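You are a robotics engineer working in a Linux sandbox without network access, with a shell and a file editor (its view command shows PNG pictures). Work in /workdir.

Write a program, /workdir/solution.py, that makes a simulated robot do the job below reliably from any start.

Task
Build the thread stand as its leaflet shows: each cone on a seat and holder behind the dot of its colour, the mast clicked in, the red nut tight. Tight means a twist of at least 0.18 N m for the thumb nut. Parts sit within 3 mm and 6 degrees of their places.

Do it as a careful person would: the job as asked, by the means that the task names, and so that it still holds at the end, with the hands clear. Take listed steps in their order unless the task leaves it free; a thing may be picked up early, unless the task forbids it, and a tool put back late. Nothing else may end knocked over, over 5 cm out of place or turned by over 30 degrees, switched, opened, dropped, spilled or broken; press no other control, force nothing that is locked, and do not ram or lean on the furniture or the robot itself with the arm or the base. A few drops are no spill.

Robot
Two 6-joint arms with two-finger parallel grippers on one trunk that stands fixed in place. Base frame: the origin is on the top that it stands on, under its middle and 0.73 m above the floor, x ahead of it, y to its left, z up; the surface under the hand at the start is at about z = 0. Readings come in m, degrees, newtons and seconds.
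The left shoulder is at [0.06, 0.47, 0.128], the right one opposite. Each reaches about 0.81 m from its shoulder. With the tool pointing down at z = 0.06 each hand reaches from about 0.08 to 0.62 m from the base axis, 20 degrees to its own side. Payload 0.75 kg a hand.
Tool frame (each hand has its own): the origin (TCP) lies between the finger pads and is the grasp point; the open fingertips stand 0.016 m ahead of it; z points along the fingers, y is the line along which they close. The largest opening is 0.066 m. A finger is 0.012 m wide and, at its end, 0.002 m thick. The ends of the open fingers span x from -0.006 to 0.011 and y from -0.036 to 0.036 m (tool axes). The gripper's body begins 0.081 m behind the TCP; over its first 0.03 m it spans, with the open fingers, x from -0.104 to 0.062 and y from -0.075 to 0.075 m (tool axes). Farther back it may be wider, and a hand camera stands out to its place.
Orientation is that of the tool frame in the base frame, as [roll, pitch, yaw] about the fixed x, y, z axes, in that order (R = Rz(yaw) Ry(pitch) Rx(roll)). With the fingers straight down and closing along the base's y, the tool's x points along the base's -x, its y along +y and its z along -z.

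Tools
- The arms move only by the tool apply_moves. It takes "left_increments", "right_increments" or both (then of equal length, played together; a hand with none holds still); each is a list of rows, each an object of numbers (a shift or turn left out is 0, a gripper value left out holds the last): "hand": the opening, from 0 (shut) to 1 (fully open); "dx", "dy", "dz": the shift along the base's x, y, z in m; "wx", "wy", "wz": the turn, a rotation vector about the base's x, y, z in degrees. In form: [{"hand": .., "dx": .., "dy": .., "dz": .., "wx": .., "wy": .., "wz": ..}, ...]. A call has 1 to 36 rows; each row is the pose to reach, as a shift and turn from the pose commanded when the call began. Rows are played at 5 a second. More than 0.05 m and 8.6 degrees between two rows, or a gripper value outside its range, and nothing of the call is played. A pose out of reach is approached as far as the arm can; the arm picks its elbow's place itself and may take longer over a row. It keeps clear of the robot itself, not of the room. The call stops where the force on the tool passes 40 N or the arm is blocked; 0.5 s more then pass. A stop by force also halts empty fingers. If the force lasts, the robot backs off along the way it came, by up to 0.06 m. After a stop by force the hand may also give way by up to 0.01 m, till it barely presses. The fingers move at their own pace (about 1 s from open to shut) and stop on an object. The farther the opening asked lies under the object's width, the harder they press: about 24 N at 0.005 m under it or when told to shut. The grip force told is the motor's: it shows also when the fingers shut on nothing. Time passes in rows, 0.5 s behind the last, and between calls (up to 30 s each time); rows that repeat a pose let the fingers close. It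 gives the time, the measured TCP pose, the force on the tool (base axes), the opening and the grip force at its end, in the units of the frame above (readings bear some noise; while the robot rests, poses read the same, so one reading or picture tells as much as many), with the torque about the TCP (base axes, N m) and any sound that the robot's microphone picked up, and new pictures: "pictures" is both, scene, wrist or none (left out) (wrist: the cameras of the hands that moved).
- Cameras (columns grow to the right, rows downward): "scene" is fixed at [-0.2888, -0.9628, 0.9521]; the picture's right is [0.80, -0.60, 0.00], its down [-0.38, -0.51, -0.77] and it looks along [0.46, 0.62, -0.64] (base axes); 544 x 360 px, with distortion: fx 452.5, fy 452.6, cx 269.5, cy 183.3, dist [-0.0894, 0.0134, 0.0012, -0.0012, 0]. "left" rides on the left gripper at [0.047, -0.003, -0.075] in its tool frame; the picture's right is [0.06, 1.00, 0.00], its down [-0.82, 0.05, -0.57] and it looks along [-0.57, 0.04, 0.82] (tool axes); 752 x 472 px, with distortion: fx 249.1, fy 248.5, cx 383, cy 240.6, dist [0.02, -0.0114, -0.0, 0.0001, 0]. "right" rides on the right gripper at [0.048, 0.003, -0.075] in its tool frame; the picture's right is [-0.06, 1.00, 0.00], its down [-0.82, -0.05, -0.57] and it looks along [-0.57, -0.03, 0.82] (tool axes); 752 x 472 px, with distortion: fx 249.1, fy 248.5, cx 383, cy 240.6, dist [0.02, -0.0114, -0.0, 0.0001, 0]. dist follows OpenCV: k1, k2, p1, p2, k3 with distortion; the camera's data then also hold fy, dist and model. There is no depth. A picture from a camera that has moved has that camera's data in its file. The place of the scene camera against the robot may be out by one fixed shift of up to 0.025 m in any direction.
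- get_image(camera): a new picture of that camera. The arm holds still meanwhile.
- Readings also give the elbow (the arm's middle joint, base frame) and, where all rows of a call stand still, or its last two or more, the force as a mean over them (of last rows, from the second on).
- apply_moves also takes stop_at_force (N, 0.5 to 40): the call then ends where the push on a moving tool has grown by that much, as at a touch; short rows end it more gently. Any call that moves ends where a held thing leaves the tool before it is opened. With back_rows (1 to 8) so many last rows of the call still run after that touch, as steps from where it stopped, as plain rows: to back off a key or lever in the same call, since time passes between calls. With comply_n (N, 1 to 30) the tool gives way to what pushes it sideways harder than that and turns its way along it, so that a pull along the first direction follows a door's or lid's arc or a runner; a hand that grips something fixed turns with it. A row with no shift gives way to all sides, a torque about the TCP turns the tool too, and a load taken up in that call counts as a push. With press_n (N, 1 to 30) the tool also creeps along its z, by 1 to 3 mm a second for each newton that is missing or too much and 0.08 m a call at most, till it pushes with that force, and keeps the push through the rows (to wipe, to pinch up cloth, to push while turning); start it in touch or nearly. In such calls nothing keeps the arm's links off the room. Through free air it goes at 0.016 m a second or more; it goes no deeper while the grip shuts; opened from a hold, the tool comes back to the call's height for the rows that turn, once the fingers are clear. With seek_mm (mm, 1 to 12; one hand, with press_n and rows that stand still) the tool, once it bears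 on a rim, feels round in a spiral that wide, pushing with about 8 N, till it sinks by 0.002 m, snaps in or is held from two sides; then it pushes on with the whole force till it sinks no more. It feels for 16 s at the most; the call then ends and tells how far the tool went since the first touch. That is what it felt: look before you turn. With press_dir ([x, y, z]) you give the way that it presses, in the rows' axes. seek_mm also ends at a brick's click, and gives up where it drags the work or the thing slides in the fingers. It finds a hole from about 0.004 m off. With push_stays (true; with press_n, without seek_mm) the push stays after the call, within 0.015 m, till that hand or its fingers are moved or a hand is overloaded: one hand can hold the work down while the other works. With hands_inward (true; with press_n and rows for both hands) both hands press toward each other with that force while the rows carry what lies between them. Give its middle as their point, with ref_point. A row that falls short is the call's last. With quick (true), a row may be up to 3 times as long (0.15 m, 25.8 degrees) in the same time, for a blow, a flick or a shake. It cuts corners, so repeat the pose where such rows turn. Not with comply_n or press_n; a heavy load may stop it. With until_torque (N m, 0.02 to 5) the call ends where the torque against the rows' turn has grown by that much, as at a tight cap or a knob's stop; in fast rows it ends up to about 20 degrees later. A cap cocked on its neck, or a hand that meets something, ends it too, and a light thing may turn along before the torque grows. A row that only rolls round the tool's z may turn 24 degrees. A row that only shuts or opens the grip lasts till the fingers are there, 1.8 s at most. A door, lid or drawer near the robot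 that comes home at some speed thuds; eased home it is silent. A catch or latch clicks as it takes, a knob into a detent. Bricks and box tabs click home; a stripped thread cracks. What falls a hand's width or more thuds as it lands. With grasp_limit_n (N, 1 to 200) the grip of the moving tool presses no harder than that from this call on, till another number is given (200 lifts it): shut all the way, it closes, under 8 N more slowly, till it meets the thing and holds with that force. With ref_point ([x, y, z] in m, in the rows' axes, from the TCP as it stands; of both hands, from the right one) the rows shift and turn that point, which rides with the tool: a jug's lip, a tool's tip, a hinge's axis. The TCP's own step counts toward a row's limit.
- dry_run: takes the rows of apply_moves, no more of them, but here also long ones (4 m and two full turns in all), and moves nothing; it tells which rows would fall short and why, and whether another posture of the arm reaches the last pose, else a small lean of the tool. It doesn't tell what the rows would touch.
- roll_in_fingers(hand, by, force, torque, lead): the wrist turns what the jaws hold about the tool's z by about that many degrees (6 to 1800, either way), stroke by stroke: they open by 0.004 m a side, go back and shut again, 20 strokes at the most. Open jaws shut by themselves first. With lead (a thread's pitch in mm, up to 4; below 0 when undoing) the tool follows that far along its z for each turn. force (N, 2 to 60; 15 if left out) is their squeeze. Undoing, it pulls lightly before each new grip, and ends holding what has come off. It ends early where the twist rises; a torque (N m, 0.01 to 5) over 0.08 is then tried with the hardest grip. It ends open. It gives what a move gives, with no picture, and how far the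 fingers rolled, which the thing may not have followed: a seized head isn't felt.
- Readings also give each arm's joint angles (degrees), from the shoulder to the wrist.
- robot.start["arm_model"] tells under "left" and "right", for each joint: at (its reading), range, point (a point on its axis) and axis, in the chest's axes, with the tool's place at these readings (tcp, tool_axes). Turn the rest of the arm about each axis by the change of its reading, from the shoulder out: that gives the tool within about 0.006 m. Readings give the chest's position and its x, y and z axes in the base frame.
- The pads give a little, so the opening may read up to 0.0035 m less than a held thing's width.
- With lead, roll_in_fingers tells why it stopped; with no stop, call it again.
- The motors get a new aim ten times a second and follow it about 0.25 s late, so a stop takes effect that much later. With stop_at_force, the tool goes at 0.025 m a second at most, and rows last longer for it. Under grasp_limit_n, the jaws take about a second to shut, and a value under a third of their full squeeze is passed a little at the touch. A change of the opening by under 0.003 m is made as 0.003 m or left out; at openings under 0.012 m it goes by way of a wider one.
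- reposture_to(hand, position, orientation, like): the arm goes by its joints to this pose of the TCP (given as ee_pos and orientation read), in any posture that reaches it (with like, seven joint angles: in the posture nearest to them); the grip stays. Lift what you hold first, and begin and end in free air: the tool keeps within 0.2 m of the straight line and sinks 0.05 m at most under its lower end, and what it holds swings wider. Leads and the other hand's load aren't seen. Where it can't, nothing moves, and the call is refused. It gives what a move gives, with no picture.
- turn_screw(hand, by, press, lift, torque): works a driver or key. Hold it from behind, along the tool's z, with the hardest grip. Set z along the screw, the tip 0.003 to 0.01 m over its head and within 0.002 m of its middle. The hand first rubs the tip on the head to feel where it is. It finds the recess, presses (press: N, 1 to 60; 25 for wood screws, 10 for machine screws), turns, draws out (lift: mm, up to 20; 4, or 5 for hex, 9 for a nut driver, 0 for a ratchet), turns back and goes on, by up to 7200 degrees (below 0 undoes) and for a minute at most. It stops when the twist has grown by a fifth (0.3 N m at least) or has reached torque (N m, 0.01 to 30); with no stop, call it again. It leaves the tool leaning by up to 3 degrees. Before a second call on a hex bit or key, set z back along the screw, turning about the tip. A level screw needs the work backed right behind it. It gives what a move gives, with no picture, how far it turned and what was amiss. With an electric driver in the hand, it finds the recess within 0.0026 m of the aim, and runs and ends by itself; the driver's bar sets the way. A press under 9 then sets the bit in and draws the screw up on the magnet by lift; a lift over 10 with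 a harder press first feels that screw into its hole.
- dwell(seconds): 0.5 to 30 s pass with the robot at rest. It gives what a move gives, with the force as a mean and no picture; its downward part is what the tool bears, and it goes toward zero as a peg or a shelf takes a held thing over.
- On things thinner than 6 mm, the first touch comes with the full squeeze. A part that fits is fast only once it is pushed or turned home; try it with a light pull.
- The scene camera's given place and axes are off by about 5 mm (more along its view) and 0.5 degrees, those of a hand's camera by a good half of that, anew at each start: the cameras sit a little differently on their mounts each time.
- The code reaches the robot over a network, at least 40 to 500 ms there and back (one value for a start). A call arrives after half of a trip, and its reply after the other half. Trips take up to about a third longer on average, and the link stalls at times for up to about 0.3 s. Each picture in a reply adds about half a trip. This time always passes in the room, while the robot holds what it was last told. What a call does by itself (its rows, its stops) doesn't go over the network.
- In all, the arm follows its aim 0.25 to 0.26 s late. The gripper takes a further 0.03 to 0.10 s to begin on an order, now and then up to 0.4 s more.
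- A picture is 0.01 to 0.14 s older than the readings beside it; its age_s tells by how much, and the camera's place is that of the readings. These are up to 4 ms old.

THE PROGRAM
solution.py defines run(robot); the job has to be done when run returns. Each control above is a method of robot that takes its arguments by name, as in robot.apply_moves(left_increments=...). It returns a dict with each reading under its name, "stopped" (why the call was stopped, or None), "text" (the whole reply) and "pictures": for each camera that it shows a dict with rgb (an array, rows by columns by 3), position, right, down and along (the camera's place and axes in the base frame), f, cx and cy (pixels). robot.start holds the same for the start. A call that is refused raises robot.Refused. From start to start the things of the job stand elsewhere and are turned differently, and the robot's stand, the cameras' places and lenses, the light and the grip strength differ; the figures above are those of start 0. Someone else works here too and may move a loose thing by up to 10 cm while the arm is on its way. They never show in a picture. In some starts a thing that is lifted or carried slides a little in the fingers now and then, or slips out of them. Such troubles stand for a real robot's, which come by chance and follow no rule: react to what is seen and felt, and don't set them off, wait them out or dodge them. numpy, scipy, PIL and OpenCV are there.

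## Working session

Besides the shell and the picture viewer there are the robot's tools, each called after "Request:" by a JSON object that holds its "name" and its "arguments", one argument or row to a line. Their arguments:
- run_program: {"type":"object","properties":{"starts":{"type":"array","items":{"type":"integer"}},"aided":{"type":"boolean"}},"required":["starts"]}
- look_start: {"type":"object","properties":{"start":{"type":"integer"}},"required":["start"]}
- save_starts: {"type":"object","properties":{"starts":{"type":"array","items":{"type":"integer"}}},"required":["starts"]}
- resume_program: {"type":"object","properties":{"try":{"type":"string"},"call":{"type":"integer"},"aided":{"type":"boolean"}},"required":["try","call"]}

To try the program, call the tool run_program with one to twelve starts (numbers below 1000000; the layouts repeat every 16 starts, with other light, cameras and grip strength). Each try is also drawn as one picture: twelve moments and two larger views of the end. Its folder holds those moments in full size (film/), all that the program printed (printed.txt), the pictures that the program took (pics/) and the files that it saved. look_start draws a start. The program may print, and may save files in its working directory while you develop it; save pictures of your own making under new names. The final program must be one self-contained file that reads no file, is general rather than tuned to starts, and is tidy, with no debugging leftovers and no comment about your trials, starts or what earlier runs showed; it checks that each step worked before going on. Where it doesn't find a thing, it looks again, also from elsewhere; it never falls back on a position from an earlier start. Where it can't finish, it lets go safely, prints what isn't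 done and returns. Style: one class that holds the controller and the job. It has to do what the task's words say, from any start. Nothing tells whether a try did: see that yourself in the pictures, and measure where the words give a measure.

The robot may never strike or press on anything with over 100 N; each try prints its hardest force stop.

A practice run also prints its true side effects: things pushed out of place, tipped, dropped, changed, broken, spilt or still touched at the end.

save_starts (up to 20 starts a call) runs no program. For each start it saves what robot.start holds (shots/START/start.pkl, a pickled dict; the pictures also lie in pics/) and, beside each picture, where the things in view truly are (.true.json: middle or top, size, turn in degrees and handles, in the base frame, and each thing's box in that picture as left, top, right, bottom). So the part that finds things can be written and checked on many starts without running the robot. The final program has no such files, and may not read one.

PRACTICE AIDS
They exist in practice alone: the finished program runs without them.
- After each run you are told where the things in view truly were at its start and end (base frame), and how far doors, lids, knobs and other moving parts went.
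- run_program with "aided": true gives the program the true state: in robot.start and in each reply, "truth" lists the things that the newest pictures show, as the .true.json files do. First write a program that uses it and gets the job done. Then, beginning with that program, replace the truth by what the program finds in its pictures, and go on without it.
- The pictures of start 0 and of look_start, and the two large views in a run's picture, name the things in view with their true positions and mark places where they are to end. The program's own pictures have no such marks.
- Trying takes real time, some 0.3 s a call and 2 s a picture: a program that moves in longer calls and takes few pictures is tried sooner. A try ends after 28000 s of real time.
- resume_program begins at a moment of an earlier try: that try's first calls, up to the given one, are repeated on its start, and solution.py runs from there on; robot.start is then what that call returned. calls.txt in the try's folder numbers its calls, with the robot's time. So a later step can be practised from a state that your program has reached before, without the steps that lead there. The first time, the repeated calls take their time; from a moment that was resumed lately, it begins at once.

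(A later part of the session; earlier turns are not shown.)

```bash
cd /workdir && cat src/00_head.py src/10_geo.py src/20_shapes.py
```

```text
"""Builds the thread stand with two arms and their hand cameras.

The parts are found by fitting their known outlines to the pictures.  The screwed-down base
plate serves as a gauge, against which each arm's readings are calibrated.
"""
import itertools
from types import SimpleNamespace as Record

import cv2
import numpy as np
from scipy.optimize import least_squares
from scipy.sparse.csgraph import dijkstra
from scipy.spatial import ConvexHull
from scipy.spatial.transform import Rotation

MM, DEG = 1e-3, np.pi / 180

# The arm.  Joints: waist, shoulder, elbow, roll, pitch, spin.
SHOULDER = {"left": np.array([0.06, 0.47, 0.128]), "right": np.array([0.06, -0.47, 0.128])}
UPPER_ARM, FOREARM, HAND_LENGTH = 0.30584, 0.30, 0.1997
JOINT_AXES = (2, 1, 1, 0, 1, 0)
JOINT_LOW = np.array([-150, -150, 20, -120, 18, -162]) * DEG
JOINT_HIGH = np.array([150, -14, 155, 120, 120, 162]) * DEG
LINK_WEIGHTS = ((1, (0.15, 0, 0), 7.8), (2, (0.15, 0, 0), 7.8), (6, (0, 0, -0.12), 6.9))
FRICTION_LEAD = np.array([0.14, 0.42, 0.42, 0.1, 0.16, 0.14]) * DEG
LEAD_PER_LOAD = np.array([0, 0.12, 0, 0, 0, 0]) * DEG
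SAG_PER_LOAD = np.array([0, 0.21, 0.1, 0.7, 0.7, 0]) * DEG
FULL_OPENING = 0.066
PAD = np.array([2.5, 0, 9.0]) * MM
PARKED = {"left": (0.22, 0.33, 0.30), "right": (0.27, -0.45, 0.30)}
LEANS = np.array([0, 10, 20, 30, 40, -12]) * DEG
LEANS_AFTER_FALL = np.array([0, 20, -20, 40, 50, -45, 70, -70, 90, -90, 115, -115, 135, -135]) * DEG
HOVER = 10 * MM

# One finger in mm: along the tool's x, outward from its pad, along the tool's z.
FINGER_HULLS = (
    ((9, 0, 17), (-1, 0, 17), (9, 2, 17), (-1, 2, 17), (-21, 4, -40), (-20, 4, -58), (20, 29, -41),
     (4, 28, -72), (18, 2, -35)),
    ((25, 23, -42), (25, 36.5, -43), (23, 29, -51), (14, 31, -69), (-9, 29, -71), (-21, 7, -64),
     (20, 3.5, -40)))
FINGER_EDGE = ((13.87, 15.1, -11.63), (8.86, 0.31, 16.82), (-1.02, -0.12, 15.66), (-21, 5.38, -39.78))

# The stand, in its plate's frame: x ahead, y along the pins, z up from the table.
PLATE_TOP, PIN_TOP, SOCKET_TOP = 11.8 * MM, 80 * MM, 41 * MM
PIN_Y = np.array([134.3, 52.1, -52.1, -134.3]) * MM
DOT_X, DOT_RADIUS = -42.5 * MM, 9.5 * MM
MAST_FOOT = 10.5 * MM  # above the table, while the mast waits in its wooden block
PITCH, THREAD_LENGTH = 1.25 * MM, 7 * MM
TIGHT = 0.28  # N m, well above the 0.18 asked for
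CONE_COLOURS = ("yellow", "green", "purple", "pink")
KIT = (*(("cone", colour, 1) for colour in CONE_COLOURS), ("seat", "black", 4), ("holder", "white", 4),
       ("nut", "red", 1), ("collar", "brass", 1), ("bar", "grey", 1), ("mast in block", "wood", 1))

# Ranges of log(R/G), log(B/G) and G, with the table's wood as the white reference.
WOOD = np.array([200.0, 148.0, 85.0])
COLOURS = {
    "yellow": ((0.1, 0.55), (-9, -0.8), (50, 999)),
    "green": ((-9, -0.2), (-9, 0.1), (25, 999)),
    "purple": ((0.15, 9), (0.15, 9), (0, 999)),
    "pink": ((0.3, 0.95), (-0.15, 0.15), (45, 999)),
    "red": ((0.62, 9), (-0.5, 0.0), (0, 999)),
    "brass": ((0.15, 0.7), (-9, -0.7), (0, 999)),
    "black": ((-0.2, 0.25), (-0.38, 0.2), (0, 115)),
    "grey": ((-0.15, 0.2), (-0.33, 0.15), (70, 230)),
    "white": ((-0.15, 0.2), (-0.38, 0.15), (100, 999)),
    "steel": ((-0.2, 0.2), (-0.4, 0.25), (35, 999)),
    "wood": ((0.16, 0.6), (-0.95, -0.33), (30, 999)),
}
# ---------------------------------------------------------------- geometry

def turn(axis, angle):
    """4x4 rotation(s) about the axis 0, 1 or 2."""
    angle = np.asarray(angle, float)
    m = np.zeros(angle.shape + (4, 4))
    i, j = (axis + 1) % 3, (axis + 2) % 3
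    m[..., axis, axis] = m[..., 3, 3] = 1
    m[..., i, i] = m[..., j, j] = np.cos(angle)
    m[..., j, i] = np.sin(angle)
    m[..., i, j] = -m[..., j, i]
    return m


def shift(x=0.0, y=0.0, z=0.0):
    """4x4 translation(s)."""
    offset = np.stack(np.broadcast_arrays(x, y, z), -1)
    m = np.tile(np.eye(4), offset.shape[:-1] + (1, 1))
    m[..., :3, 3] = offset
    return m


def inverse(m):
    return np.linalg.inv(m)


def apply(m, points):
    return points @ np.swapaxes(m[..., :3, :3], -1, -2) + (m[..., None, :3, 3] if m.ndim > 2 else m[:3, 3])


def from_twist(twist):
    m = shift(*twist[:3])
    m[:3, :3] = Rotation.from_rotvec(twist[3:]).as_matrix()
    return m


def to_twist(m):
    return np.r_[m[:3, 3], Rotation.from_matrix(m[:3, :3]).as_rotvec()]


def difference(a, b):
    """Shift and rotation vector, in the outer axes, that lead from pose b to pose a."""
    return np.r_[a[:3, 3] - b[:3, 3], Rotation.from_matrix(a[:3, :3] @ b[:3, :3].T).as_rotvec()]


def moved(m, step):
    """The pose m shifted and turned about its own origin by a step in the outer axes."""
    return shift(*m[:3, 3]) @ from_twist(step) @ shift(*-m[:3, 3]) @ m


def yaw_of(m):
    return np.arctan2(m[1, 0], m[0, 0])


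def pointing(yaw, lean):
    """Tool orientation: fingers down, then swung by lean toward the heading yaw."""
    return turn(2, yaw) @ turn(1, np.pi - np.asarray(lean))


# ---------------------------------------------------------------- arm kinematics

def link_frames(side, q):
    """Frames of the six joints and of the tool, shape (..., 7, 4, 4)."""
    frame, frames = shift(*SHOULDER[side]), []
    for j, (axis, length) in enumerate(zip(JOINT_AXES, (0, 0, UPPER_ARM, FOREARM, 0, 0))):
        frame = frame @ shift(length) @ turn(axis, q[..., j])
        frames.append(frame)
    frames.append(frame @ shift(HAND_LENGTH) @ turn(1, np.pi / 2))
    return np.stack(frames, -3)


def forward(side, q):
    return link_frames(side, q)[..., 6, :, :]


def joints_for(side, tool):
    """Elbow-up joint angles for the tool pose(s); NaN where out of reach."""
    wrist = tool[..., :3, 3] - HAND_LENGTH * tool[..., :3, 2] - SHOULDER[side]
    cosine = ((wrist ** 2).sum(-1) - UPPER_ARM ** 2 - FOREARM ** 2) / (2 * UPPER_ARM * FOREARM)
    elbow = np.arccos(np.where(np.abs(cosine) < 1, cosine, np.nan))
    waist = np.arctan2(wrist[..., 1], wrist[..., 0])
    shoulder = (-np.arctan2(wrist[..., 2], np.hypot(wrist[..., 0], wrist[..., 1]))
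                - np.arctan2(FOREARM * np.sin(elbow), UPPER_ARM + FOREARM * cosine))
    w = turn(1, -shoulder - elbow) @ turn(2, -waist) @ tool @ turn(1, -np.pi / 2)
    return np.stack([waist, shoulder, elbow, np.arctan2(w[..., 1, 0], -w[..., 2, 0]),
                     np.arccos(np.clip(w[..., 0, 0], -1, 1)), np.arctan2(w[..., 0, 1], w[..., 0, 2])], -1)


def gravity_load(q):
    """Rough torque (N m) that the arm's own weight puts on each joint."""
    frames = link_frames("left", q)
    load = np.zeros(q.shape)
    for link, place, weight in LINK_WEIGHTS:
        point = frames[..., link, :3, :] @ np.r_[place, 1]
        for j in range(1, min(link, 4) + 1):
            lever, axis = point - frames[..., j, :3, 3], frames[..., j, :3, JOINT_AXES[j]]
            load[..., j] += weight * (axis[..., 1] * lever[..., 0] - axis[..., 0] * lever[..., 1])
    return load


def friction(q):
    """How far each joint's aim has to lead it before it moves."""
    return FRICTION_LEAD + LEAD_PER_LOAD * np.abs(gravity_load(q))
# ---------------------------------------------------------------- shapes (given in mm)

SAMPLE_UNITS = np.array([MM, MM, MM, 1, 1, 1])


def circle(radius, z, x=0.0, y=0.0):
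    """Samples of a level circle, each a point and its tangent."""
    count = int(np.clip(1.5 * radius, 10, 36))
    a = (np.arange(count) + 0.5) * 2 * np.pi / count
    return np.c_[x + radius * np.cos(a), y + radius * np.sin(a), z + 0 * a, -np.sin(a), np.cos(a), 0 * a]


def polyline(corners, spacing=5.0):
    samples = []
    for a, b in zip(np.array(corners[:-1], float), np.array(corners[1:], float)):
        length = np.linalg.norm(b - a)
        t = np.linspace(0, 1, int(np.clip(length / spacing, 3, 24)) + 2)[1:-1, None]
        samples.append(np.c_[a + t * (b - a), 0 * t + (b - a) / length])
    return np.vstack(samples)


def rectangle(half_x, half_y, z, x=0.0, y=0.0):
    return [(x + a * half_x, y + b * half_y, z) for a, b in ((1, 1), (-1, 1), (-1, -1), (1, -1), (1, 1))]


def lathe(r0, z0, r1, z1, x=0.0, y=0.0, rounded=False):
    """A truncated cone about an upright axis; rounded rims show only against the background."""
    a = np.arange(16) * np.pi / 8
    corners = np.vstack([np.c_[x + r * np.cos(a), y + r * np.sin(a), z + 0 * a] for r, z in ((r0, z0), (r1, z1))])
    rims = [circle(r0, z0, x, y), circle(r1, z1, x, y)]
    return Record(corners=corners, flanks=[(r0, z0, r1, z1, x, y)], edges=[] if rounded else rims,
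                  brows=rims if rounded else [])


def cuboid(half_x, half_y, z0, z1, x=0.0, y=0.0):
    low, high = rectangle(half_x, half_y, z0, x, y), rectangle(half_x, half_y, z1, x, y)
    posts = [polyline(pair) for pair in zip(low[1:], high[1:])]
    return Record(corners=np.array(low[1:] + high[1:], float), flanks=[], brows=[],
                  edges=[polyline(low), polyline(high)] + posts)


def surface_points(corners, spacing):
    """Points spread over the convex hull of the corners."""
    corners = np.array(corners, float)
    weights = np.array([(a, b, 24 - a - b) for a in range(25) for b in range(25 - a)]) / 24
    points = np.vstack([corners] + [weights @ corners[face] for face in ConvexHull(corners).simplices])
    return points[np.unique(np.round(points / spacing), axis=0, return_index=True)[1]]


def make_shape(solids, marks=(), **facts):
    """A union of convex solids with marks on it; the first solid bears the thing's colour."""
    corners = [s.corners * MM for s in solids]
    middle = corners[0].mean(0)
    levels = np.linspace(-0.8, 0.8, 5)[:, None, None]
    along = np.eye(3)[np.ptp(corners[0], axis=0).argmax()]
    spokes = (corners[0] - middle)[::max(1, len(corners[0]) // 8)]
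    probes = middle + 0.6 * spokes * (1 - along) + levels * along * np.abs(spokes @ along)[:, None]
    if solids[0].flanks and along[2] == 0:
        probes = middle + 0.7 * (corners[0] - middle)[16:]
    return Record(
        corners=corners, middle=middle, probes=probes.reshape(-1, 3),
        reach=max(np.linalg.norm(c - middle, axis=1).max() for c in corners),
        height=max(c[:, 2].max() for c in corners),
        planes=[np.unique(ConvexHull(c).equations.round(7), axis=0) for c in corners],
        edges=np.vstack([e for s in solids for e in s.edges] + list(marks)) * SAMPLE_UNITS,
        brows=np.vstack([np.zeros((0, 6))] + [e for s in solids for e in s.brows]) * SAMPLE_UNITS,
        flanks=[f for s in solids for f in s.flanks],
        skin=np.vstack([surface_points(s.corners, 9) for s in solids]) * MM, **facts)


def bore(radius, *heights):
    return [circle(radius, z) for z in heights]


def leaflet_solid():
    face = [(0, 212, 0), (0, -212, 0), (140, -212, 264), (140, 212, 264)]
    return Record(corners=np.array(face + [(195, 212, 0), (195, -212, 0)], float),
                  edges=[polyline(face + face[:1])], flanks=[], brows=[])


def mast_solids(z):
    return [cuboid(8, 8, z, z + 164.5), cuboid(5.35, 5.35, z + 164.5, z + 175.5), lathe(4, z + 175.5, 4, z + 199),
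            lathe(4, z + 199, 3.1, z + 201)]


# turns: the shape's symmetry (0: round); grip: the height at which it is taken; falls and askew: the
# tilts in degrees at which it may lie after a fall, flat or propped on something.
BLOCK_SOLIDS = [cuboid(28.2, 28.2, 0, 9), cuboid(18, 18, 9, 39.4)]
SHAPES = {
    "plate": make_shape(
        [cuboid(47.55, 174.3, 0, 11.8, -8.75), cuboid(15, 15, 11.8, 41)]
        + [lathe(3.9, 11.8, 3.9, 74, 0, y) for y in PIN_Y / MM] + [lathe(3.9, 74, 2, 80, 0, y) for y in PIN_Y / MM],
        [circle(9.5, 11.8, -42.5, y) for y in PIN_Y / MM] + [polyline(rectangle(8.2, 8.2, 41))]
        + [circle(4.5, 11.8, x, y) for x in (-44, 30) for y in (-93, 93)]),
    "leaflet": make_shape([leaflet_solid()]),
    "block": make_shape(BLOCK_SOLIDS, [polyline(rectangle(10, 10, 39.4))], turns=4),
    "mast in block": make_shape(BLOCK_SOLIDS + mast_solids(MAST_FOOT / MM), turns=4),
    "seat": make_shape([lathe(27.6, 0.8, 27.7, 11, rounded=True)], bore(4.3, 0, 11),
                       turns=0, grip=10.5 * MM, width=55.4 * MM, falls=(0,), askew=(12, 25, 40, 60, 80)),
    "holder": make_shape([lathe(17.4, 0.8, 14.7, 34.4, rounded=True), lathe(14.7, 34.4, 11.3, 41, rounded=True)],
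                         bore(4.3, 0, 41) + bore(11.3, 41),
                         turns=0, grip=27 * MM, width=30 * MM, falls=(0, 94.6, 180), askew=(20, 45, 70, 115)),
    "cone": make_shape([lathe(27.7, 9.6, 21.4, 94, rounded=True), lathe(11, 98, 11, 108),
                        lathe(24, 0, 27.7, 9.6, rounded=True)], bore(8.7, 108),
                       turns=0, grip=76 * MM, width=46.5 * MM, falls=(0, 94.3), askew=(12, 25, 45, 65, 80, 108)),
    "mast": make_shape(mast_solids(0), turns=4, grip=144 * MM, width=16 * MM, falls=(0, 90), askew=(7, 65, 80, 100, 115)),
    "bar": make_shape([cuboid(148, 11, 0, 12)],
                      [circle(r, z, x) for r in (2.7, 5) for z in (0, 12) for x in PIN_Y / MM]
                      + [polyline(rectangle(5.6, 5.6, z)) for z in (0, 12)],
                      turns=2, grip=10.5 * MM, width=22 * MM, falls=(0,), askew=(5, 13, 24)),
    "collar": make_shape([lathe(10.6, 0, 10.6, 10)], bore(4.3, 0, 10),
                         turns=0, grip=10 * MM, width=21.2 * MM, falls=(0, 90), askew=(30, 60)),
    "nut": make_shape([lathe(15.6, 0, 15.6, 16)], bore(4, 0, 16),
                      turns=0, grip=12 * MM, width=31 * MM, falls=(0, 90), askew=(20, 40, 65)),
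    "arm base": make_shape([lathe(105, 0, 100, 30), lathe(80, 30, 75, 85), lathe(60, 85, 60, 160)]),
    "other kits": make_shape([cuboid(220, 200, 0, 110, 80, 660), cuboid(110, 200, 0, 280, 200, 690),
                            cuboid(220, 200, 0, 110, 80, -690), cuboid(110, 200, 0, 280, 200, -720)]),
    "camera pole": make_shape([lathe(55, 0, 55, 30), lathe(35, 30, 35, 700)]),
}
FINGER_POINTS = np.vstack([surface_points(hull, 8) for hull in FINGER_HULLS]) * MM

# Balls (link, centre, radius) that enclose the arm and the gripper's body.
BALLS = ([(1, (x, 0, 0.06 * x / 0.3 - 0.01), 0.042) for x in np.linspace(0.14, 0.3, 4)]
         + [(2, (x, 0, 0), 0.04) for x in np.linspace(0, 0.3, 7)]
         + [(6, (0, 0, z), 0.04) for z in (-0.17, -0.135)]
         + [(6, (x, y, -0.103), 0.023) for x in (-0.02, 0.015) for y in (-0.055, -0.02, 0.02, 0.055)]
         + [(6, (x, y, z), 0.024) for x, z in ((-0.052, -0.115), (-0.084, -0.106), (0.044, -0.098))
            for y in (-0.012, 0.012)])


def both_fingers(points, opening):
    """Points of one finger, placed on both in the tool's frame."""
    points = points + [0, opening / 2, 0]
    return np.vstack([points, points * [1, -1, 1]])


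def finger_outline(opening):
    edges = polyline(FINGER_EDGE, 1.5) * SAMPLE_UNITS + [0, opening / 2, 0, 0, 0, 0]
    return Record(edges=np.vstack([edges, edges * [1, -1, 1, 1, -1, 1]]), brows=np.zeros((0, 6)), flanks=[], planes=[])


def outline(shape, eye):
    """The samples of a shape's edges and silhouette that the eye sees, all in the shape's frame."""
    behind = shape.brows[:, :3] + 0.1 * (shape.brows[:, :3] - eye)
    samples = [shape.edges, shape.brows[~hidden(shape, eye, behind)]]
    for r0, z0, r1, z1, x, y in shape.flanks:
        dx, dy, dz = eye / MM - (x, y, z0)
        spread = np.arccos(np.clip((r0 + (r1 - r0) * dz / (z1 - z0)) / (np.hypot(dx, dy) + 1e-9), -1, 1))
        for a in np.arctan2(dy, dx) + np.array([spread, -spread]) if 0 < spread < np.pi else ():
            ends = [(x + r * np.cos(a), y + r * np.sin(a), z) for r, z in ((r0, z0), (r1, z1))]
            samples.append(polyline(ends, 4) * SAMPLE_UNITS)
    samples = np.vstack(samples)
    return samples[~hidden(shape, eye, samples[:, :3])]


def hidden(shape, eye, points):
    """Which points the shape hides from the eye; all in the shape's frame."""
    result = np.zeros(len(points), bool)
    for planes in shape.planes:
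        room, rate = -planes[:, 3] - 0.2 * MM - planes[:, :3] @ eye, (points - eye) @ planes[:, :3].T
        t = room / np.where(rate == 0, 1e-12, rate)
        result |= np.where(rate < 0, t, 0).max(1) < np.where(rate >= 0, t, 1).min(1).clip(max=1)
    return result


def distance_to(shape, points):
    """A lower bound of the distance from points in its frame to the shape."""
    return np.min([(points @ p[:, :3].T + p[:, 3]).max(-1) for p in shape.planes], axis=0)


def resting(shape, tilt, yaws=None, level=0.0):
    """The shape so tilted, at this level with its middle over the origin; turned by the yaws, else in
    steps that the search can bridge."""
    tilted = turn(1, tilt)
    corners = apply(tilted, np.vstack(shape.corners))
    x, y, _ = apply(tilted, shape.middle)
    if yaws is None:
        span = 2 * np.pi / (shape.turns if tilt == 0 and shape.turns else 1)
        radius = np.abs(corners[:, :2] - (x, y)).max() * (1 if shape.turns else np.sin(tilt))
        yaws = np.linspace(0, span, int(span * radius / (6 * MM)) + 1, endpoint=False)
    return list(turn(2, yaws) @ shift(-x, -y, level - corners[:, 2].min()) @ tilted)


def thing(kind, pose, colour=None):
    return Record(kind=kind, shape=SHAPES[kind], pose=pose, colour=colour, placed=False, lost=False, failures=[])


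def middle_of(part):
    return apply(part.pose, part.shape.middle)


def spread_of(x, y, z, about_x, about_y, about_z):
    return np.array([x * MM, y * MM, z * MM, about_x * DEG, about_y * DEG, about_z * DEG])
```

```bash
cd /workdir && cat src/30_vision.py src/40_arm.py
```

```text
# ---------------------------------------------------------------- pictures

def project(view, points):
    """Pixels and depths of points in the base frame."""
    local = apply(view.from_base, points)
    depth = np.maximum(local[..., 2], 1e-3)
    return local[..., :2] / depth[..., None] * view.focal + view.centre, depth


def back_project(view, pixels, height):
    """Where the pixels' rays meet a level plane."""
    rays = np.c_[(pixels - view.centre) / view.focal, np.ones(len(pixels))] @ view.camera[:3, :3].T
    eye = view.camera[:3, 3]
    return eye + rays * ((height - eye[2]) / np.minimum(rays[:, 2:], -1e-3))


def lookup(image, pixels, *layer):
    """Values at the pixels; those outside the picture get the value of its rim."""
    rows, columns = image.shape[-2:]
    at = (pixels + 0.5).astype(int)
    return image[layer + (at[..., 1].clip(0, rows - 1), at[..., 0].clip(0, columns - 1))]


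def colour_mask(view, colour):
    if "tones" not in view.cache:
        smooth = view.image + 1
        green, blue = smooth[..., 1] / smooth[..., 0], smooth[..., 2] / smooth[..., 0]
        wood = (0.62 < green) & (green < 0.86) & (0.3 < blue) & (blue < 0.6) & (smooth[..., 0] > 80) & view.clear
        level = np.median(smooth[wood][::7], 0) if wood.sum() > 4000 else view.arm.wood
        view.arm.wood = level
        r, g, b = np.moveaxis(smooth * (WOOD / level).astype(np.float32), -1, 0)
        view.cache["tones"] = np.log(r / g), np.log(b / g), g
    if colour not in view.cache:
        view.cache[colour] = np.all([(low < tone) & (tone < high) for tone, (low, high)
                                     in zip(view.cache["tones"], COLOURS[colour])], axis=0)
    return view.cache[colour]


def edge_layers(view):
    """For eight directions, how well an edge that runs so shows near each pixel."""
    if "edges" not in view.cache:
        gx, gy = view.gradients
        xx, xy, yy = (gx * gx).sum(2), (gx * gy).sum(2), (gy * gy).sum(2)
        layers = []
        for a in np.arange(8) * np.pi / 8:
            across = xx * float(np.sin(a) ** 2) - xy * float(np.sin(2 * a)) + yy * float(np.cos(a) ** 2)
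            layer = np.square(np.square(across / (xx + yy + 1e-3))) * across / (across + 40)
            layers.append(cv2.blur(cv2.dilate(layer, np.ones((3, 3), np.uint8)), (3, 3)))
        view.cache["edges"] = np.array(layers)
    return view.cache["edges"]


def visible_outline(view, shape, pose, others):
    """Points of the outline that the view shows, their pixels and normals, and their share of the outline."""
    eye = view.camera[:3, 3]
    samples = outline(shape, apply(inverse(pose), eye))
    points = apply(pose, samples[:, :3])
    pixels, depth = project(view, points)
    run = project(view, points + 1e-4 * samples[:, 3:] @ pose[:3, :3].T)[0] - pixels
    normals = np.c_[-run[:, 1], run[:, 0]] / (np.linalg.norm(run, axis=1, keepdims=True) + 1e-12)
    seen = lookup(view.clear, pixels) & (depth > 0.02)
    for other in others:
        if not seen.any():
            break
        into = inverse(other.pose)
        start, ends = apply(into, eye), apply(into, points[seen])
        rays, to_middle = ends - start, other.shape.middle - start
        t = (rays @ to_middle / (rays ** 2).sum(1)).clip(0, 1)
        if (np.linalg.norm(t[:, None] * rays - to_middle, axis=1) < other.shape.reach).any():
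            seen[seen] = ~hidden(other.shape, start, ends)
    return points[seen], pixels[seen], normals[seen], seen.sum() / max(len(seen), 1)


def nearest_edges(view, pixels, normals, reach):
    """Offset along each normal to the likeliest edge, and that edge's strength."""
    steps = np.arange(-reach - 0.5, reach + 0.6, 0.5)
    at = (pixels[:, None] + steps[:, None] * normals[:, None]).astype(np.float32)
    gx, gy = (cv2.remap(g, at, None, cv2.INTER_CUBIC) for g in view.gradients)
    nx, ny = normals[:, 0, None, None], normals[:, 1, None, None]
    across, along = np.linalg.norm(gx * nx + gy * ny, axis=2), np.linalg.norm(gy * nx - gx * ny, axis=2)
    before, here, after = across[:, :-2], across[:, 1:-1], across[:, 2:]
    strength = np.where((here >= before) & (here > after), here - along[:, 1:-1], 0).clip(0)
    best = np.arange(len(pixels)), (strength * np.exp(-2 * (steps[1:-1] / reach) ** 2)).argmax(1)
    bend = np.minimum(before[best] - 2 * here[best] + after[best], -1e-6)
    return steps[1:-1][best[1]] + (0.25 * (before[best] - after[best]) / bend).clip(-0.5, 0.5), strength[best]


def edge_terms(view, body, others, frame, reach):
    """For each outline point in view: the offset to its edge, that edge's strength, the blur to allow,
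    and how the offset changes with a twist of the body in the frame."""
    seen = [visible_outline(view, t.shape, t.pose, [o for o in [*body, *others] if o is not t]) for t in body]
    points, pixels, normals = (np.vstack([s[k] for s in seen]) for k in range(3))
    if not len(points):
        return np.zeros((0, 9)), 0.0
    blur = np.hypot(0.6, 0.2 * MM * view.focal[0] / project(view, points)[1])
    nudged = project(view, points + 1e-5 * frame[:3, :3].T[:, None])[0]
    pull = ((nudged - pixels) * normals).sum(-1).T / 1e-5
    return np.column_stack([*nearest_edges(view, pixels, normals, reach), blur, pull,
                            np.cross(apply(inverse(frame), points), pull)]), seen[0][3]


def fit_outline(views, things, spread, frame=None, others=(), reaches=(6, 4, 3, 2)):
    """Moves the things, as one body, till their outlines lie on the pictures' edges.

    spread is how far they may be off: shifts and turns in the axes of the frame.
    The result's pose is that of the first thing.
    """
    frame = shift(*things[0].pose[:3, 3]) if frame is None else frame
    into, prior, twist = inverse(frame), np.diag(1 / np.square(spread)), np.zeros(6)
    fit = Record(pose=things[0].pose, support=0.0, shown=0.0, count=0, information=0 * prior)
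    for reach in reaches:
        body = [Record(shape=t.shape, pose=frame @ from_twist(twist) @ into @ t.pose) for t in things]
        terms, shown = zip(*(edge_terms(view, body, others, frame, reach) for view in views))
        terms = np.vstack(terms)
        if len(terms) < 10:
            fit.support = 0.0
            return fit
        (offsets, strength, blur), rates, step = terms[:, :3].T, terms[:, 3:], np.zeros(6)
        for scale in reach * np.array([0.9, 0.6, 0.45, 0.4, 0.4]):
            weights = (strength / 15).clip(0, 1) / (1 + ((offsets - rates @ step) / scale) ** 2) ** 2 / blur ** 2
            fit.information = rates.T * weights @ rates
            step = np.linalg.solve(fit.information + prior, rates.T @ (weights * offsets) - prior @ twist)
        twist += step
        fit.pose = frame @ from_twist(twist) @ into @ things[0].pose
        fit.count, fit.shown = len(terms), max(shown)
        fit.support = np.mean((np.abs(offsets - rates @ step) < 1.4 * blur) & (strength > 3))
    return fit


def colour_share(view, colour, points):
    """Along the last axis: the share of the points in clear view that have the colour, and the share in view."""
    pixels = project(view, points)[0]
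    clear = lookup(view.clear, pixels)
    return (lookup(colour_mask(view, colour), pixels) & clear).sum(-1) / clear.sum(-1).clip(1), clear.mean(-1)


def edge_scores(view, places, samples):
    """How well the picture's edges match the outline samples, shifted to each of the places."""
    points = places[:, None] + samples[:, :3]
    pixels = project(view, points)[0]
    run = project(view, points + 1e-3 * samples[:, 3:])[0] - pixels
    layer = np.round(np.arctan2(run[..., 1], run[..., 0]) * 8 / np.pi).astype(int) % 8
    clear = lookup(view.clear, pixels)
    return (lookup(edge_layers(view), pixels, layer) * clear).sum(1) / (0.8 * clear.sum(1) + 0.2 * len(samples))


def likely_poses(view, shape, colour, rests, within, most):
    """The best places for the shape in any of its resting poses, by colour and edges."""
    seeds = cv2.dilate(colour_mask(view, colour).astype(np.uint8), np.ones((5, 5), np.uint8)).astype(bool)
    stride = 2 if len(rests) < 4 else 3
    pixels = stride * np.argwhere((seeds & view.clear)[::stride, ::stride])[:, ::-1]
    found, places, eye = [], {}, view.camera[:3, 3]
    for rest in rests:
        height = round(apply(rest, shape.middle)[2], 4)
        if height not in places:
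            points = back_project(view, pixels, height)
            places[height] = points[within(points) & (np.linalg.norm(points - eye, axis=1) < 0.62)] * [1, 1, 0]
        points, probes = places[height], apply(rest, shape.probes)
        for some, need in ((probes[[0, len(probes) // 2, -1]], 0.6), (probes[::3], 0.7)):
            share, seen = colour_share(view, colour, points[:, None] + some)
            points = points[(share >= need) & (seen > 0.3)]
        if len(points):
            samples = outline(shape, apply(inverse(rest), eye - np.median(points, 0)))
            samples = np.c_[apply(rest, samples[:, :3]), samples[:, 3:] @ rest[:3, :3].T]
            for count, keep in ((12, 400), (70, 40)):
                scores = edge_scores(view, points, samples[np.linspace(0, len(samples) - 1, count).astype(int)])
                order = np.argsort(-scores)[:keep]
                points, scores = points[order], scores[order]
            found += [(score, point, rest) for score, point in zip(scores, points) if score > 0.25]
    poses, taken = [], np.zeros((0, 3))
    for _, point, rest in sorted(found, key=lambda f: -f[0])[:600]:
        near = np.linalg.norm(taken - point, axis=1) < 0.015
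        if len(poses) < most and near.sum() < max(2, most - 12) and not any(n and r is rest for n, (_, r) in zip(near, poses)):
            poses.append((point, rest))
            taken = np.vstack([taken, point])
    return [shift(*point) @ rest for point, rest in poses]


def find_dots(view):
    """The plate's pose as its four dots give it, and their colours from left to right; or None."""
    spots = []
    for colour in CONE_COLOURS:
        mask = (colour_mask(view, colour) & view.clear).astype(np.uint8)
        spots.append([])
        for contour in cv2.findContours(mask, cv2.RETR_EXTERNAL, cv2.CHAIN_APPROX_NONE)[0]:
            if 14 < len(contour) < 300:
                rim = back_project(view, contour[:, 0], PLATE_TOP)[:, :2]
                radii = np.linalg.norm(rim - rim.mean(0), axis=1) / DOT_RADIUS
                if 0.65 < radii.mean() < 1.25 and radii.std() < 0.2:
                    spots[-1].append((colour, rim.mean(0)))
    for row in itertools.product(*spots):
        colours, places = zip(*sorted(row, key=lambda spot: -spot[1][1]))
        middle = np.mean(places, 0)
        along = PIN_Y @ (places - middle) / (PIN_Y @ PIN_Y)
        if abs(np.linalg.norm(along) - 1) < 0.12 and np.abs(places - middle - np.outer(PIN_Y, along)).max() < 0.007:
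            pose = shift(*middle) @ turn(2, np.arctan2(-along[0], along[1])) @ shift(-DOT_X)
            return pose, colours
    return None
class Unfinished(Exception):
    """The job can't go on."""


class Setback(Exception):
    """A step has to be begun anew."""


class ThreadStandBuilder:
    """The controller of both arms, and the job."""

    def __init__(self, robot):
        self.robot = robot
        self.random = np.random.default_rng(0)
        self.arms = {side: self.new_arm(side, robot.start) for side in SHOULDER}
        self.fixtures = [thing("arm base", shift(*at[:2])) for at in SHOULDER.values()]
        self.fixtures.append(thing("camera pole", shift()))
        self.parts, self.sightings, self.sites = [], [], []
        self.plate = self.block = self.leaflet = self.dot_colours = self.current = None
        self.clicked = False
        self.floor = 0.24  # the hands stay above the tallest part until all are found

    # ------------------------------------------------------------ the arms' state

    def new_arm(self, side, reply):
        picture = reply["pictures"][side]
        lens = np.array([[picture["f"], 0, picture["cx"]], [0, picture["fy"], picture["cy"]], [0, 0, 1]])
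        size = picture["rgb"].shape[1::-1]
        arm = Record(side=side, held=None, errors=np.zeros(15), lead=np.zeros(6), wood=WOOD, finger_views=[],
                     focal=np.diag(lens)[:2], centre=lens[:2, 2], cameras=[],
                     straighten=cv2.initUndistortRectifyMap(lens, np.array(picture["dist"], float), None, lens, size,
                                                            cv2.CV_32FC2)[0])
        self.take_readings(arm, reply)
        arm.command = forward(side, arm.q - SAG_PER_LOAD * gravity_load(arm.q))
        camera = shift(*picture["position"])
        camera[:3, :3] = Rotation.from_matrix(np.transpose([picture[k] for k in ("right", "down", "along")])).as_matrix()
        arm.mount = arm.told_mount = inverse(forward(side, arm.q)) @ camera
        return arm

    @staticmethod
    def take_readings(arm, reply):
        pose = shift(*reply[arm.side + "_ee_pos"])
        pose[:3, :3] = Rotation.from_euler("xyz", reply[arm.side + "_orientation"], degrees=True).as_matrix()
        arm.q, arm.opening = joints_for(arm.side, pose), reply[arm.side + "_width"]

    @staticmethod
    def joint_errors(errors, q):
        return errors[:6] + gravity_load(q) * np.r_[0, errors[[6, 7, 8, 8]], 0]

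    def tool(self, arm, q=None, errors=None):
        """The true pose of the tool at the joint readings q."""
        q, errors = arm.q if q is None else q, arm.errors if errors is None else errors
        return forward(arm.side, q + self.joint_errors(errors, q)) @ from_twist(errors[9:])

    def solve(self, arm, tool):
        """The joint readings at which the tool truly has this pose; NaN where it can't."""
        q = joints_for(arm.side, tool @ inverse(from_twist(arm.errors[9:])))
        q = q - self.joint_errors(arm.errors, q - arm.errors[:6])
        return np.where(((JOINT_LOW < q) & (q < JOINT_HIGH)).all(-1, keepdims=True), q, np.nan)

    # ------------------------------------------------------------ moving

    def command(self, arm, poses, opening=None, **options):
        """Sends the poses, as the robot reckons them, in as few calls as it takes."""
        for first in range(0, len(poses), 36):
            rows = [dict(zip(("dx", "dy", "dz", "wx", "wy", "wz"),
                             (difference(pose, arm.command) / [1, 1, 1, DEG, DEG, DEG]).tolist()))
                    for pose in poses[first:first + 36]]
            if opening is not None:
                rows[0]["hand"] = float(np.clip(opening / FULL_OPENING, 0, 1))
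            reply = self.robot.apply_moves(**{arm.side + "_increments": rows}, **options)
            self.take_readings(arm, reply)
            arm.command = poses[first + len(rows) - 1]
            self.clicked |= "snap" in reply["text"] or "click" in reply["text"]
            if reply["stopped"] or "press_n" in options:
                self.forget_command(arm)
                break
        self.feel_grip(arm)
        return reply

    def feel_grip(self, arm):
        """Notices from the fingers' opening that the held part has slipped out."""
        if arm.held and arm.opening < arm.held.part.shape.width - 7 * MM:
            part, pose, arm.held = arm.held.part, arm.held.pose, None
            part.pose, part.lost = self.tool(arm) @ pose, True
            raise Setback(f"the {part.kind} slipped out of the fingers")

    def play(self, arm, path, opening=None, touching=False, **options):
        """Plays joint angles as rows, each led by what sag and friction will take away."""
        aims, lead, previous = [], arm.lead, arm.q
        for q in path:
            most = friction(q)
            lead = (lead + most * (q - previous) / (0.06 * DEG)).clip(-most, most)
            aims.append(q - SAG_PER_LOAD * gravity_load(q) + lead)
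            previous = q
        poses = [arm.command]
        for goal in forward(arm.side, np.array(aims)):
            start, step = poses[-1], difference(goal, poses[-1])
            pieces = int(max(np.linalg.norm(step[:3]) / 0.045, np.linalg.norm(step[3:]) / (8 * DEG))) + 1
            poses += [moved(start, step * k / pieces) for k in range(1, pieces + 1)]
        before, arm.lead = arm.q, lead
        reply = self.command(arm, poses[1:], opening, **options)
        if not touching and not reply["stopped"]:
            balanced = arm.q - SAG_PER_LOAD * gravity_load(arm.q)
            implied = joints_for(arm.side, arm.command) - balanced
            arm.lead = np.where(np.abs(arm.q - before) > 0.3 * DEG, lead, implied.clip(-most, most))
            arm.command = forward(arm.side, balanced + 0.8 * arm.lead + 0.2 * implied)
        return reply

    @staticmethod
    def forget_command(arm):
        """After a call that ended by itself, the robot's aim is where the arm stands."""
        arm.lead = np.zeros(6)
        arm.command = forward(arm.side, arm.q)

    def slide(self, arm, goal, pace=0.015, **options):
        """Moves the tool on a straight line, by pace a row."""
        start = self.tool(arm)
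        step = difference(goal, start)
        count = int(max(np.linalg.norm(step[:3]), 0.2 * np.linalg.norm(step[3:])) / pace) + 1
        path = self.solve(arm, np.array([moved(start, step * k / count) for k in range(1, count + 1)]))
        path = path[np.isfinite(path[:, 0])]
        return self.play(arm, np.vstack([path, path[-1:]]) if len(path) else [arm.q], **options)

    def settle(self, arm, goal, across=0.7 * MM, along=1.5 * MM, tries=4):
        """Corrects the tool's pose in free air until the readings agree with the goal."""
        for attempt in range(tries + 1):
            error = difference(goal, self.tool(arm))
            if np.linalg.norm(error[:2]) < across and abs(error[2]) < along and np.linalg.norm(error[3:]) < 0.8 * DEG:
                return True
            if attempt < tries:
                self.slide(arm, goal)
        return False

    def set_opening(self, arm, opening, **options):
        """Moves only the fingers."""
        row = {"hand": float(np.clip(opening / FULL_OPENING, 0, 1))}
        self.take_readings(arm, self.robot.apply_moves(**{arm.side + "_increments": [row, row]}, **options))

    # ------------------------------------------------------------ keeping clear

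    def obstacles(self, *but):
        """The things whose places are known, but for the given ones."""
        but += tuple(arm.held.part for arm in self.arms.values() if arm.held)
        return [t for t in [*self.fixtures, self.plate, self.block, self.leaflet, *self.parts]
                if t and not t.lost and not any(t is other for other in but)]

    def room(self, points, *but):
        """How far the points are from the nearest thing."""
        return np.min([distance_to(t.shape, apply(inverse(t.pose), points)) for t in self.obstacles(*but)], axis=0)

    def balls(self, arm, q):
        frames = link_frames(arm.side, q + arm.errors[:6])
        return np.stack([frames[..., link, :3, :] @ np.r_[at, 1] for link, at, _ in BALLS], -2)

    def gaps(self, arm, q, opening, obstacles, load=None):
        """For each row of q, the gaps to the table, to the other arm and to each solid near by."""
        carried = both_fingers(FINGER_POINTS, opening)
        if load:
            carried = np.vstack([carried, apply(load.pose, load.part.shape.skin)])
        balls, sizes = self.balls(arm, q), np.array([ball[2] for ball in BALLS])
        points = np.concatenate([balls, apply(self.tool(arm, q), carried)], 1)
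        radii = np.r_[sizes, np.zeros(len(carried))]
        other, = (a for a in self.arms.values() if a is not arm)
        theirs = np.vstack([self.balls(other, other.q), self.tool(other)[:3, 3]])
        apart = np.linalg.norm(balls[:, :, None] - theirs, axis=3) - sizes[:, None] - np.r_[sizes, 0.07]
        hand = np.r_[[ball[0] == 6 for ball in BALLS], np.ones(len(carried), bool)]
        columns = [(points[..., 2] - radii)[:, hand].min(1) - self.floor, apart.min((1, 2)) - 0.03]
        for obstacle in obstacles:
            for corners, planes in zip(obstacle.shape.corners, obstacle.shape.planes):
                corners = apply(obstacle.pose, corners)
                low, high = corners.min(0) - 0.025, corners.max(0) + 0.025
                rows, at = np.nonzero((points[..., 1] + radii > low[1]) & (points[..., 1] - radii < high[1])
                                      & (points[..., 0] + radii > low[0]) & (points[..., 0] - radii < high[0])
                                      & (points[..., 2] - radii < high[2]))
                if len(rows):
                    planes = planes @ inverse(obstacle.pose)
                    columns.append(np.full(len(q), 0.025))
                    np.minimum.at(columns[-1], rows, (points[rows, at] @ planes[:, :3].T + planes[:, 3]).max(1) - radii[at])
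        return np.transpose(columns)

    def joint_line(self, arm, a, b, pace):
        step = difference(*self.tool(arm, np.array([b, a])))
        count = int(max(np.linalg.norm(step[:3]), 0.2 * np.abs(b - a).max(), 0.2 * np.linalg.norm(step[3:])) / pace) + 1
        return np.linspace(a, b, count + 1)[1:]

    def via_poses(self, arm, ends):
        """Joint angles over, behind, round and between the two ends of a way."""
        tools, steps = self.tool(arm, ends), np.array([0.02, 0.045, 0.075, 0.11, 0.15, 0.2, 0.25])[:, None]
        between = self.tool(arm, ends[0] + self.random.uniform(0, 1, (60, 1)) * (ends[1] - ends[0]))
        between = shift(*self.random.uniform((-0.14, -0.12, 0), (0.06, 0.12, 0.22), (60, 3)).T) @ between
        around = self.tool(arm, ends + self.random.normal(0, 10 * DEG, (12, 2, 6)))
        poses = [shift(z=steps) @ tools, tools @ shift(z=-steps[::2]), between, around]
        vias = self.solve(arm, np.vstack([group.reshape(-1, 4, 4) for group in poses]))
        return vias[np.isfinite(vias[:, 0])]

    def route(self, arm, goal, opening, margin, height):
        """The shortest way that, away from its ends, keeps the margin to all things and the height; or None."""
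        obstacles, ends = self.obstacles(), np.array([arm.q, goal])
        at_ends = self.gaps(arm, ends, opening, obstacles, arm.held) - 3 * MM

        def clear(q):
            away = self.tool(arm, q)[:, None, :3, 3] - self.tool(arm, ends)[:, :3, 3]
            room = (at_ends.min(1) + 0.25 * np.linalg.norm(away, axis=2)).min(1).clip(max=margin)
            lift = (at_ends[:, 0] - 0.01 + 0.8 * np.linalg.norm(away[..., :2], axis=2)).min(1).clip(max=height)
            gaps = self.gaps(arm, q, opening, obstacles, arm.held)
            return (gaps.min(1) > room) & (gaps[:, 0] > np.minimum(lift, np.inf if height else room))

        vias = self.via_poses(arm, ends)
        nodes = np.vstack([ends, vias[clear(vias)]])
        places = self.tool(arm, nodes)[:, :3, 3]
        lengths = (np.linalg.norm(places[:, None] - places, axis=2) + 0.01
                   + 0.08 * np.abs(nodes[:, None] - nodes).max(2))
        checked = set()
        for _ in range(150):
            total, before = dijkstra(lengths, indices=1, return_predecessors=True)
            if not np.isfinite(total[0]):
                break
            way = [0]
            while way[-1] != 1:
                way.append(before[way[-1]])
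            for a, b in zip(way, way[1:]):
                if (a, b) not in checked and not clear(self.joint_line(arm, nodes[a], nodes[b], 0.012)).all():
                    lengths[a, b] = lengths[b, a] = np.inf
                    break
                checked.add((a, b))
            else:
                return nodes[way]
        return None

    def travel(self, arm, goal, opening=None, height=0.0):
        """Goes to the joint angles round all obstacles, at the height if it can; tells whether it got there."""
        demands = ((0.016, height), (0.016, height / 2), (0.01, 0), (0.01, 0), (0.005, 0))
        for demand in demands if np.isfinite(goal).all() else ():
            way = self.route(arm, goal, max(arm.opening, opening or 0), *demand)
            if way is not None:
                legs = [self.joint_line(arm, a, b, 0.02 if arm.held else 0.028) for a, b in zip(way, way[1:])]
                return not self.play(arm, np.vstack([rows for leg in legs for rows in (leg, leg[-1:])]), opening)["stopped"]
        return False

    def parking(self, arm):
        return self.solve(arm, shift(*PARKED[arm.side]) @ pointing(0, 0))

    def park(self, arm):
        if np.abs(arm.q - self.parking(arm)).max() > 5 * DEG:
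            self.travel(arm, self.parking(arm))

    def engage(self, arm):
        """Gets the other arm out of this one's way."""
        for other in self.arms.values():
            if other is not arm:
                self.park(other)
```

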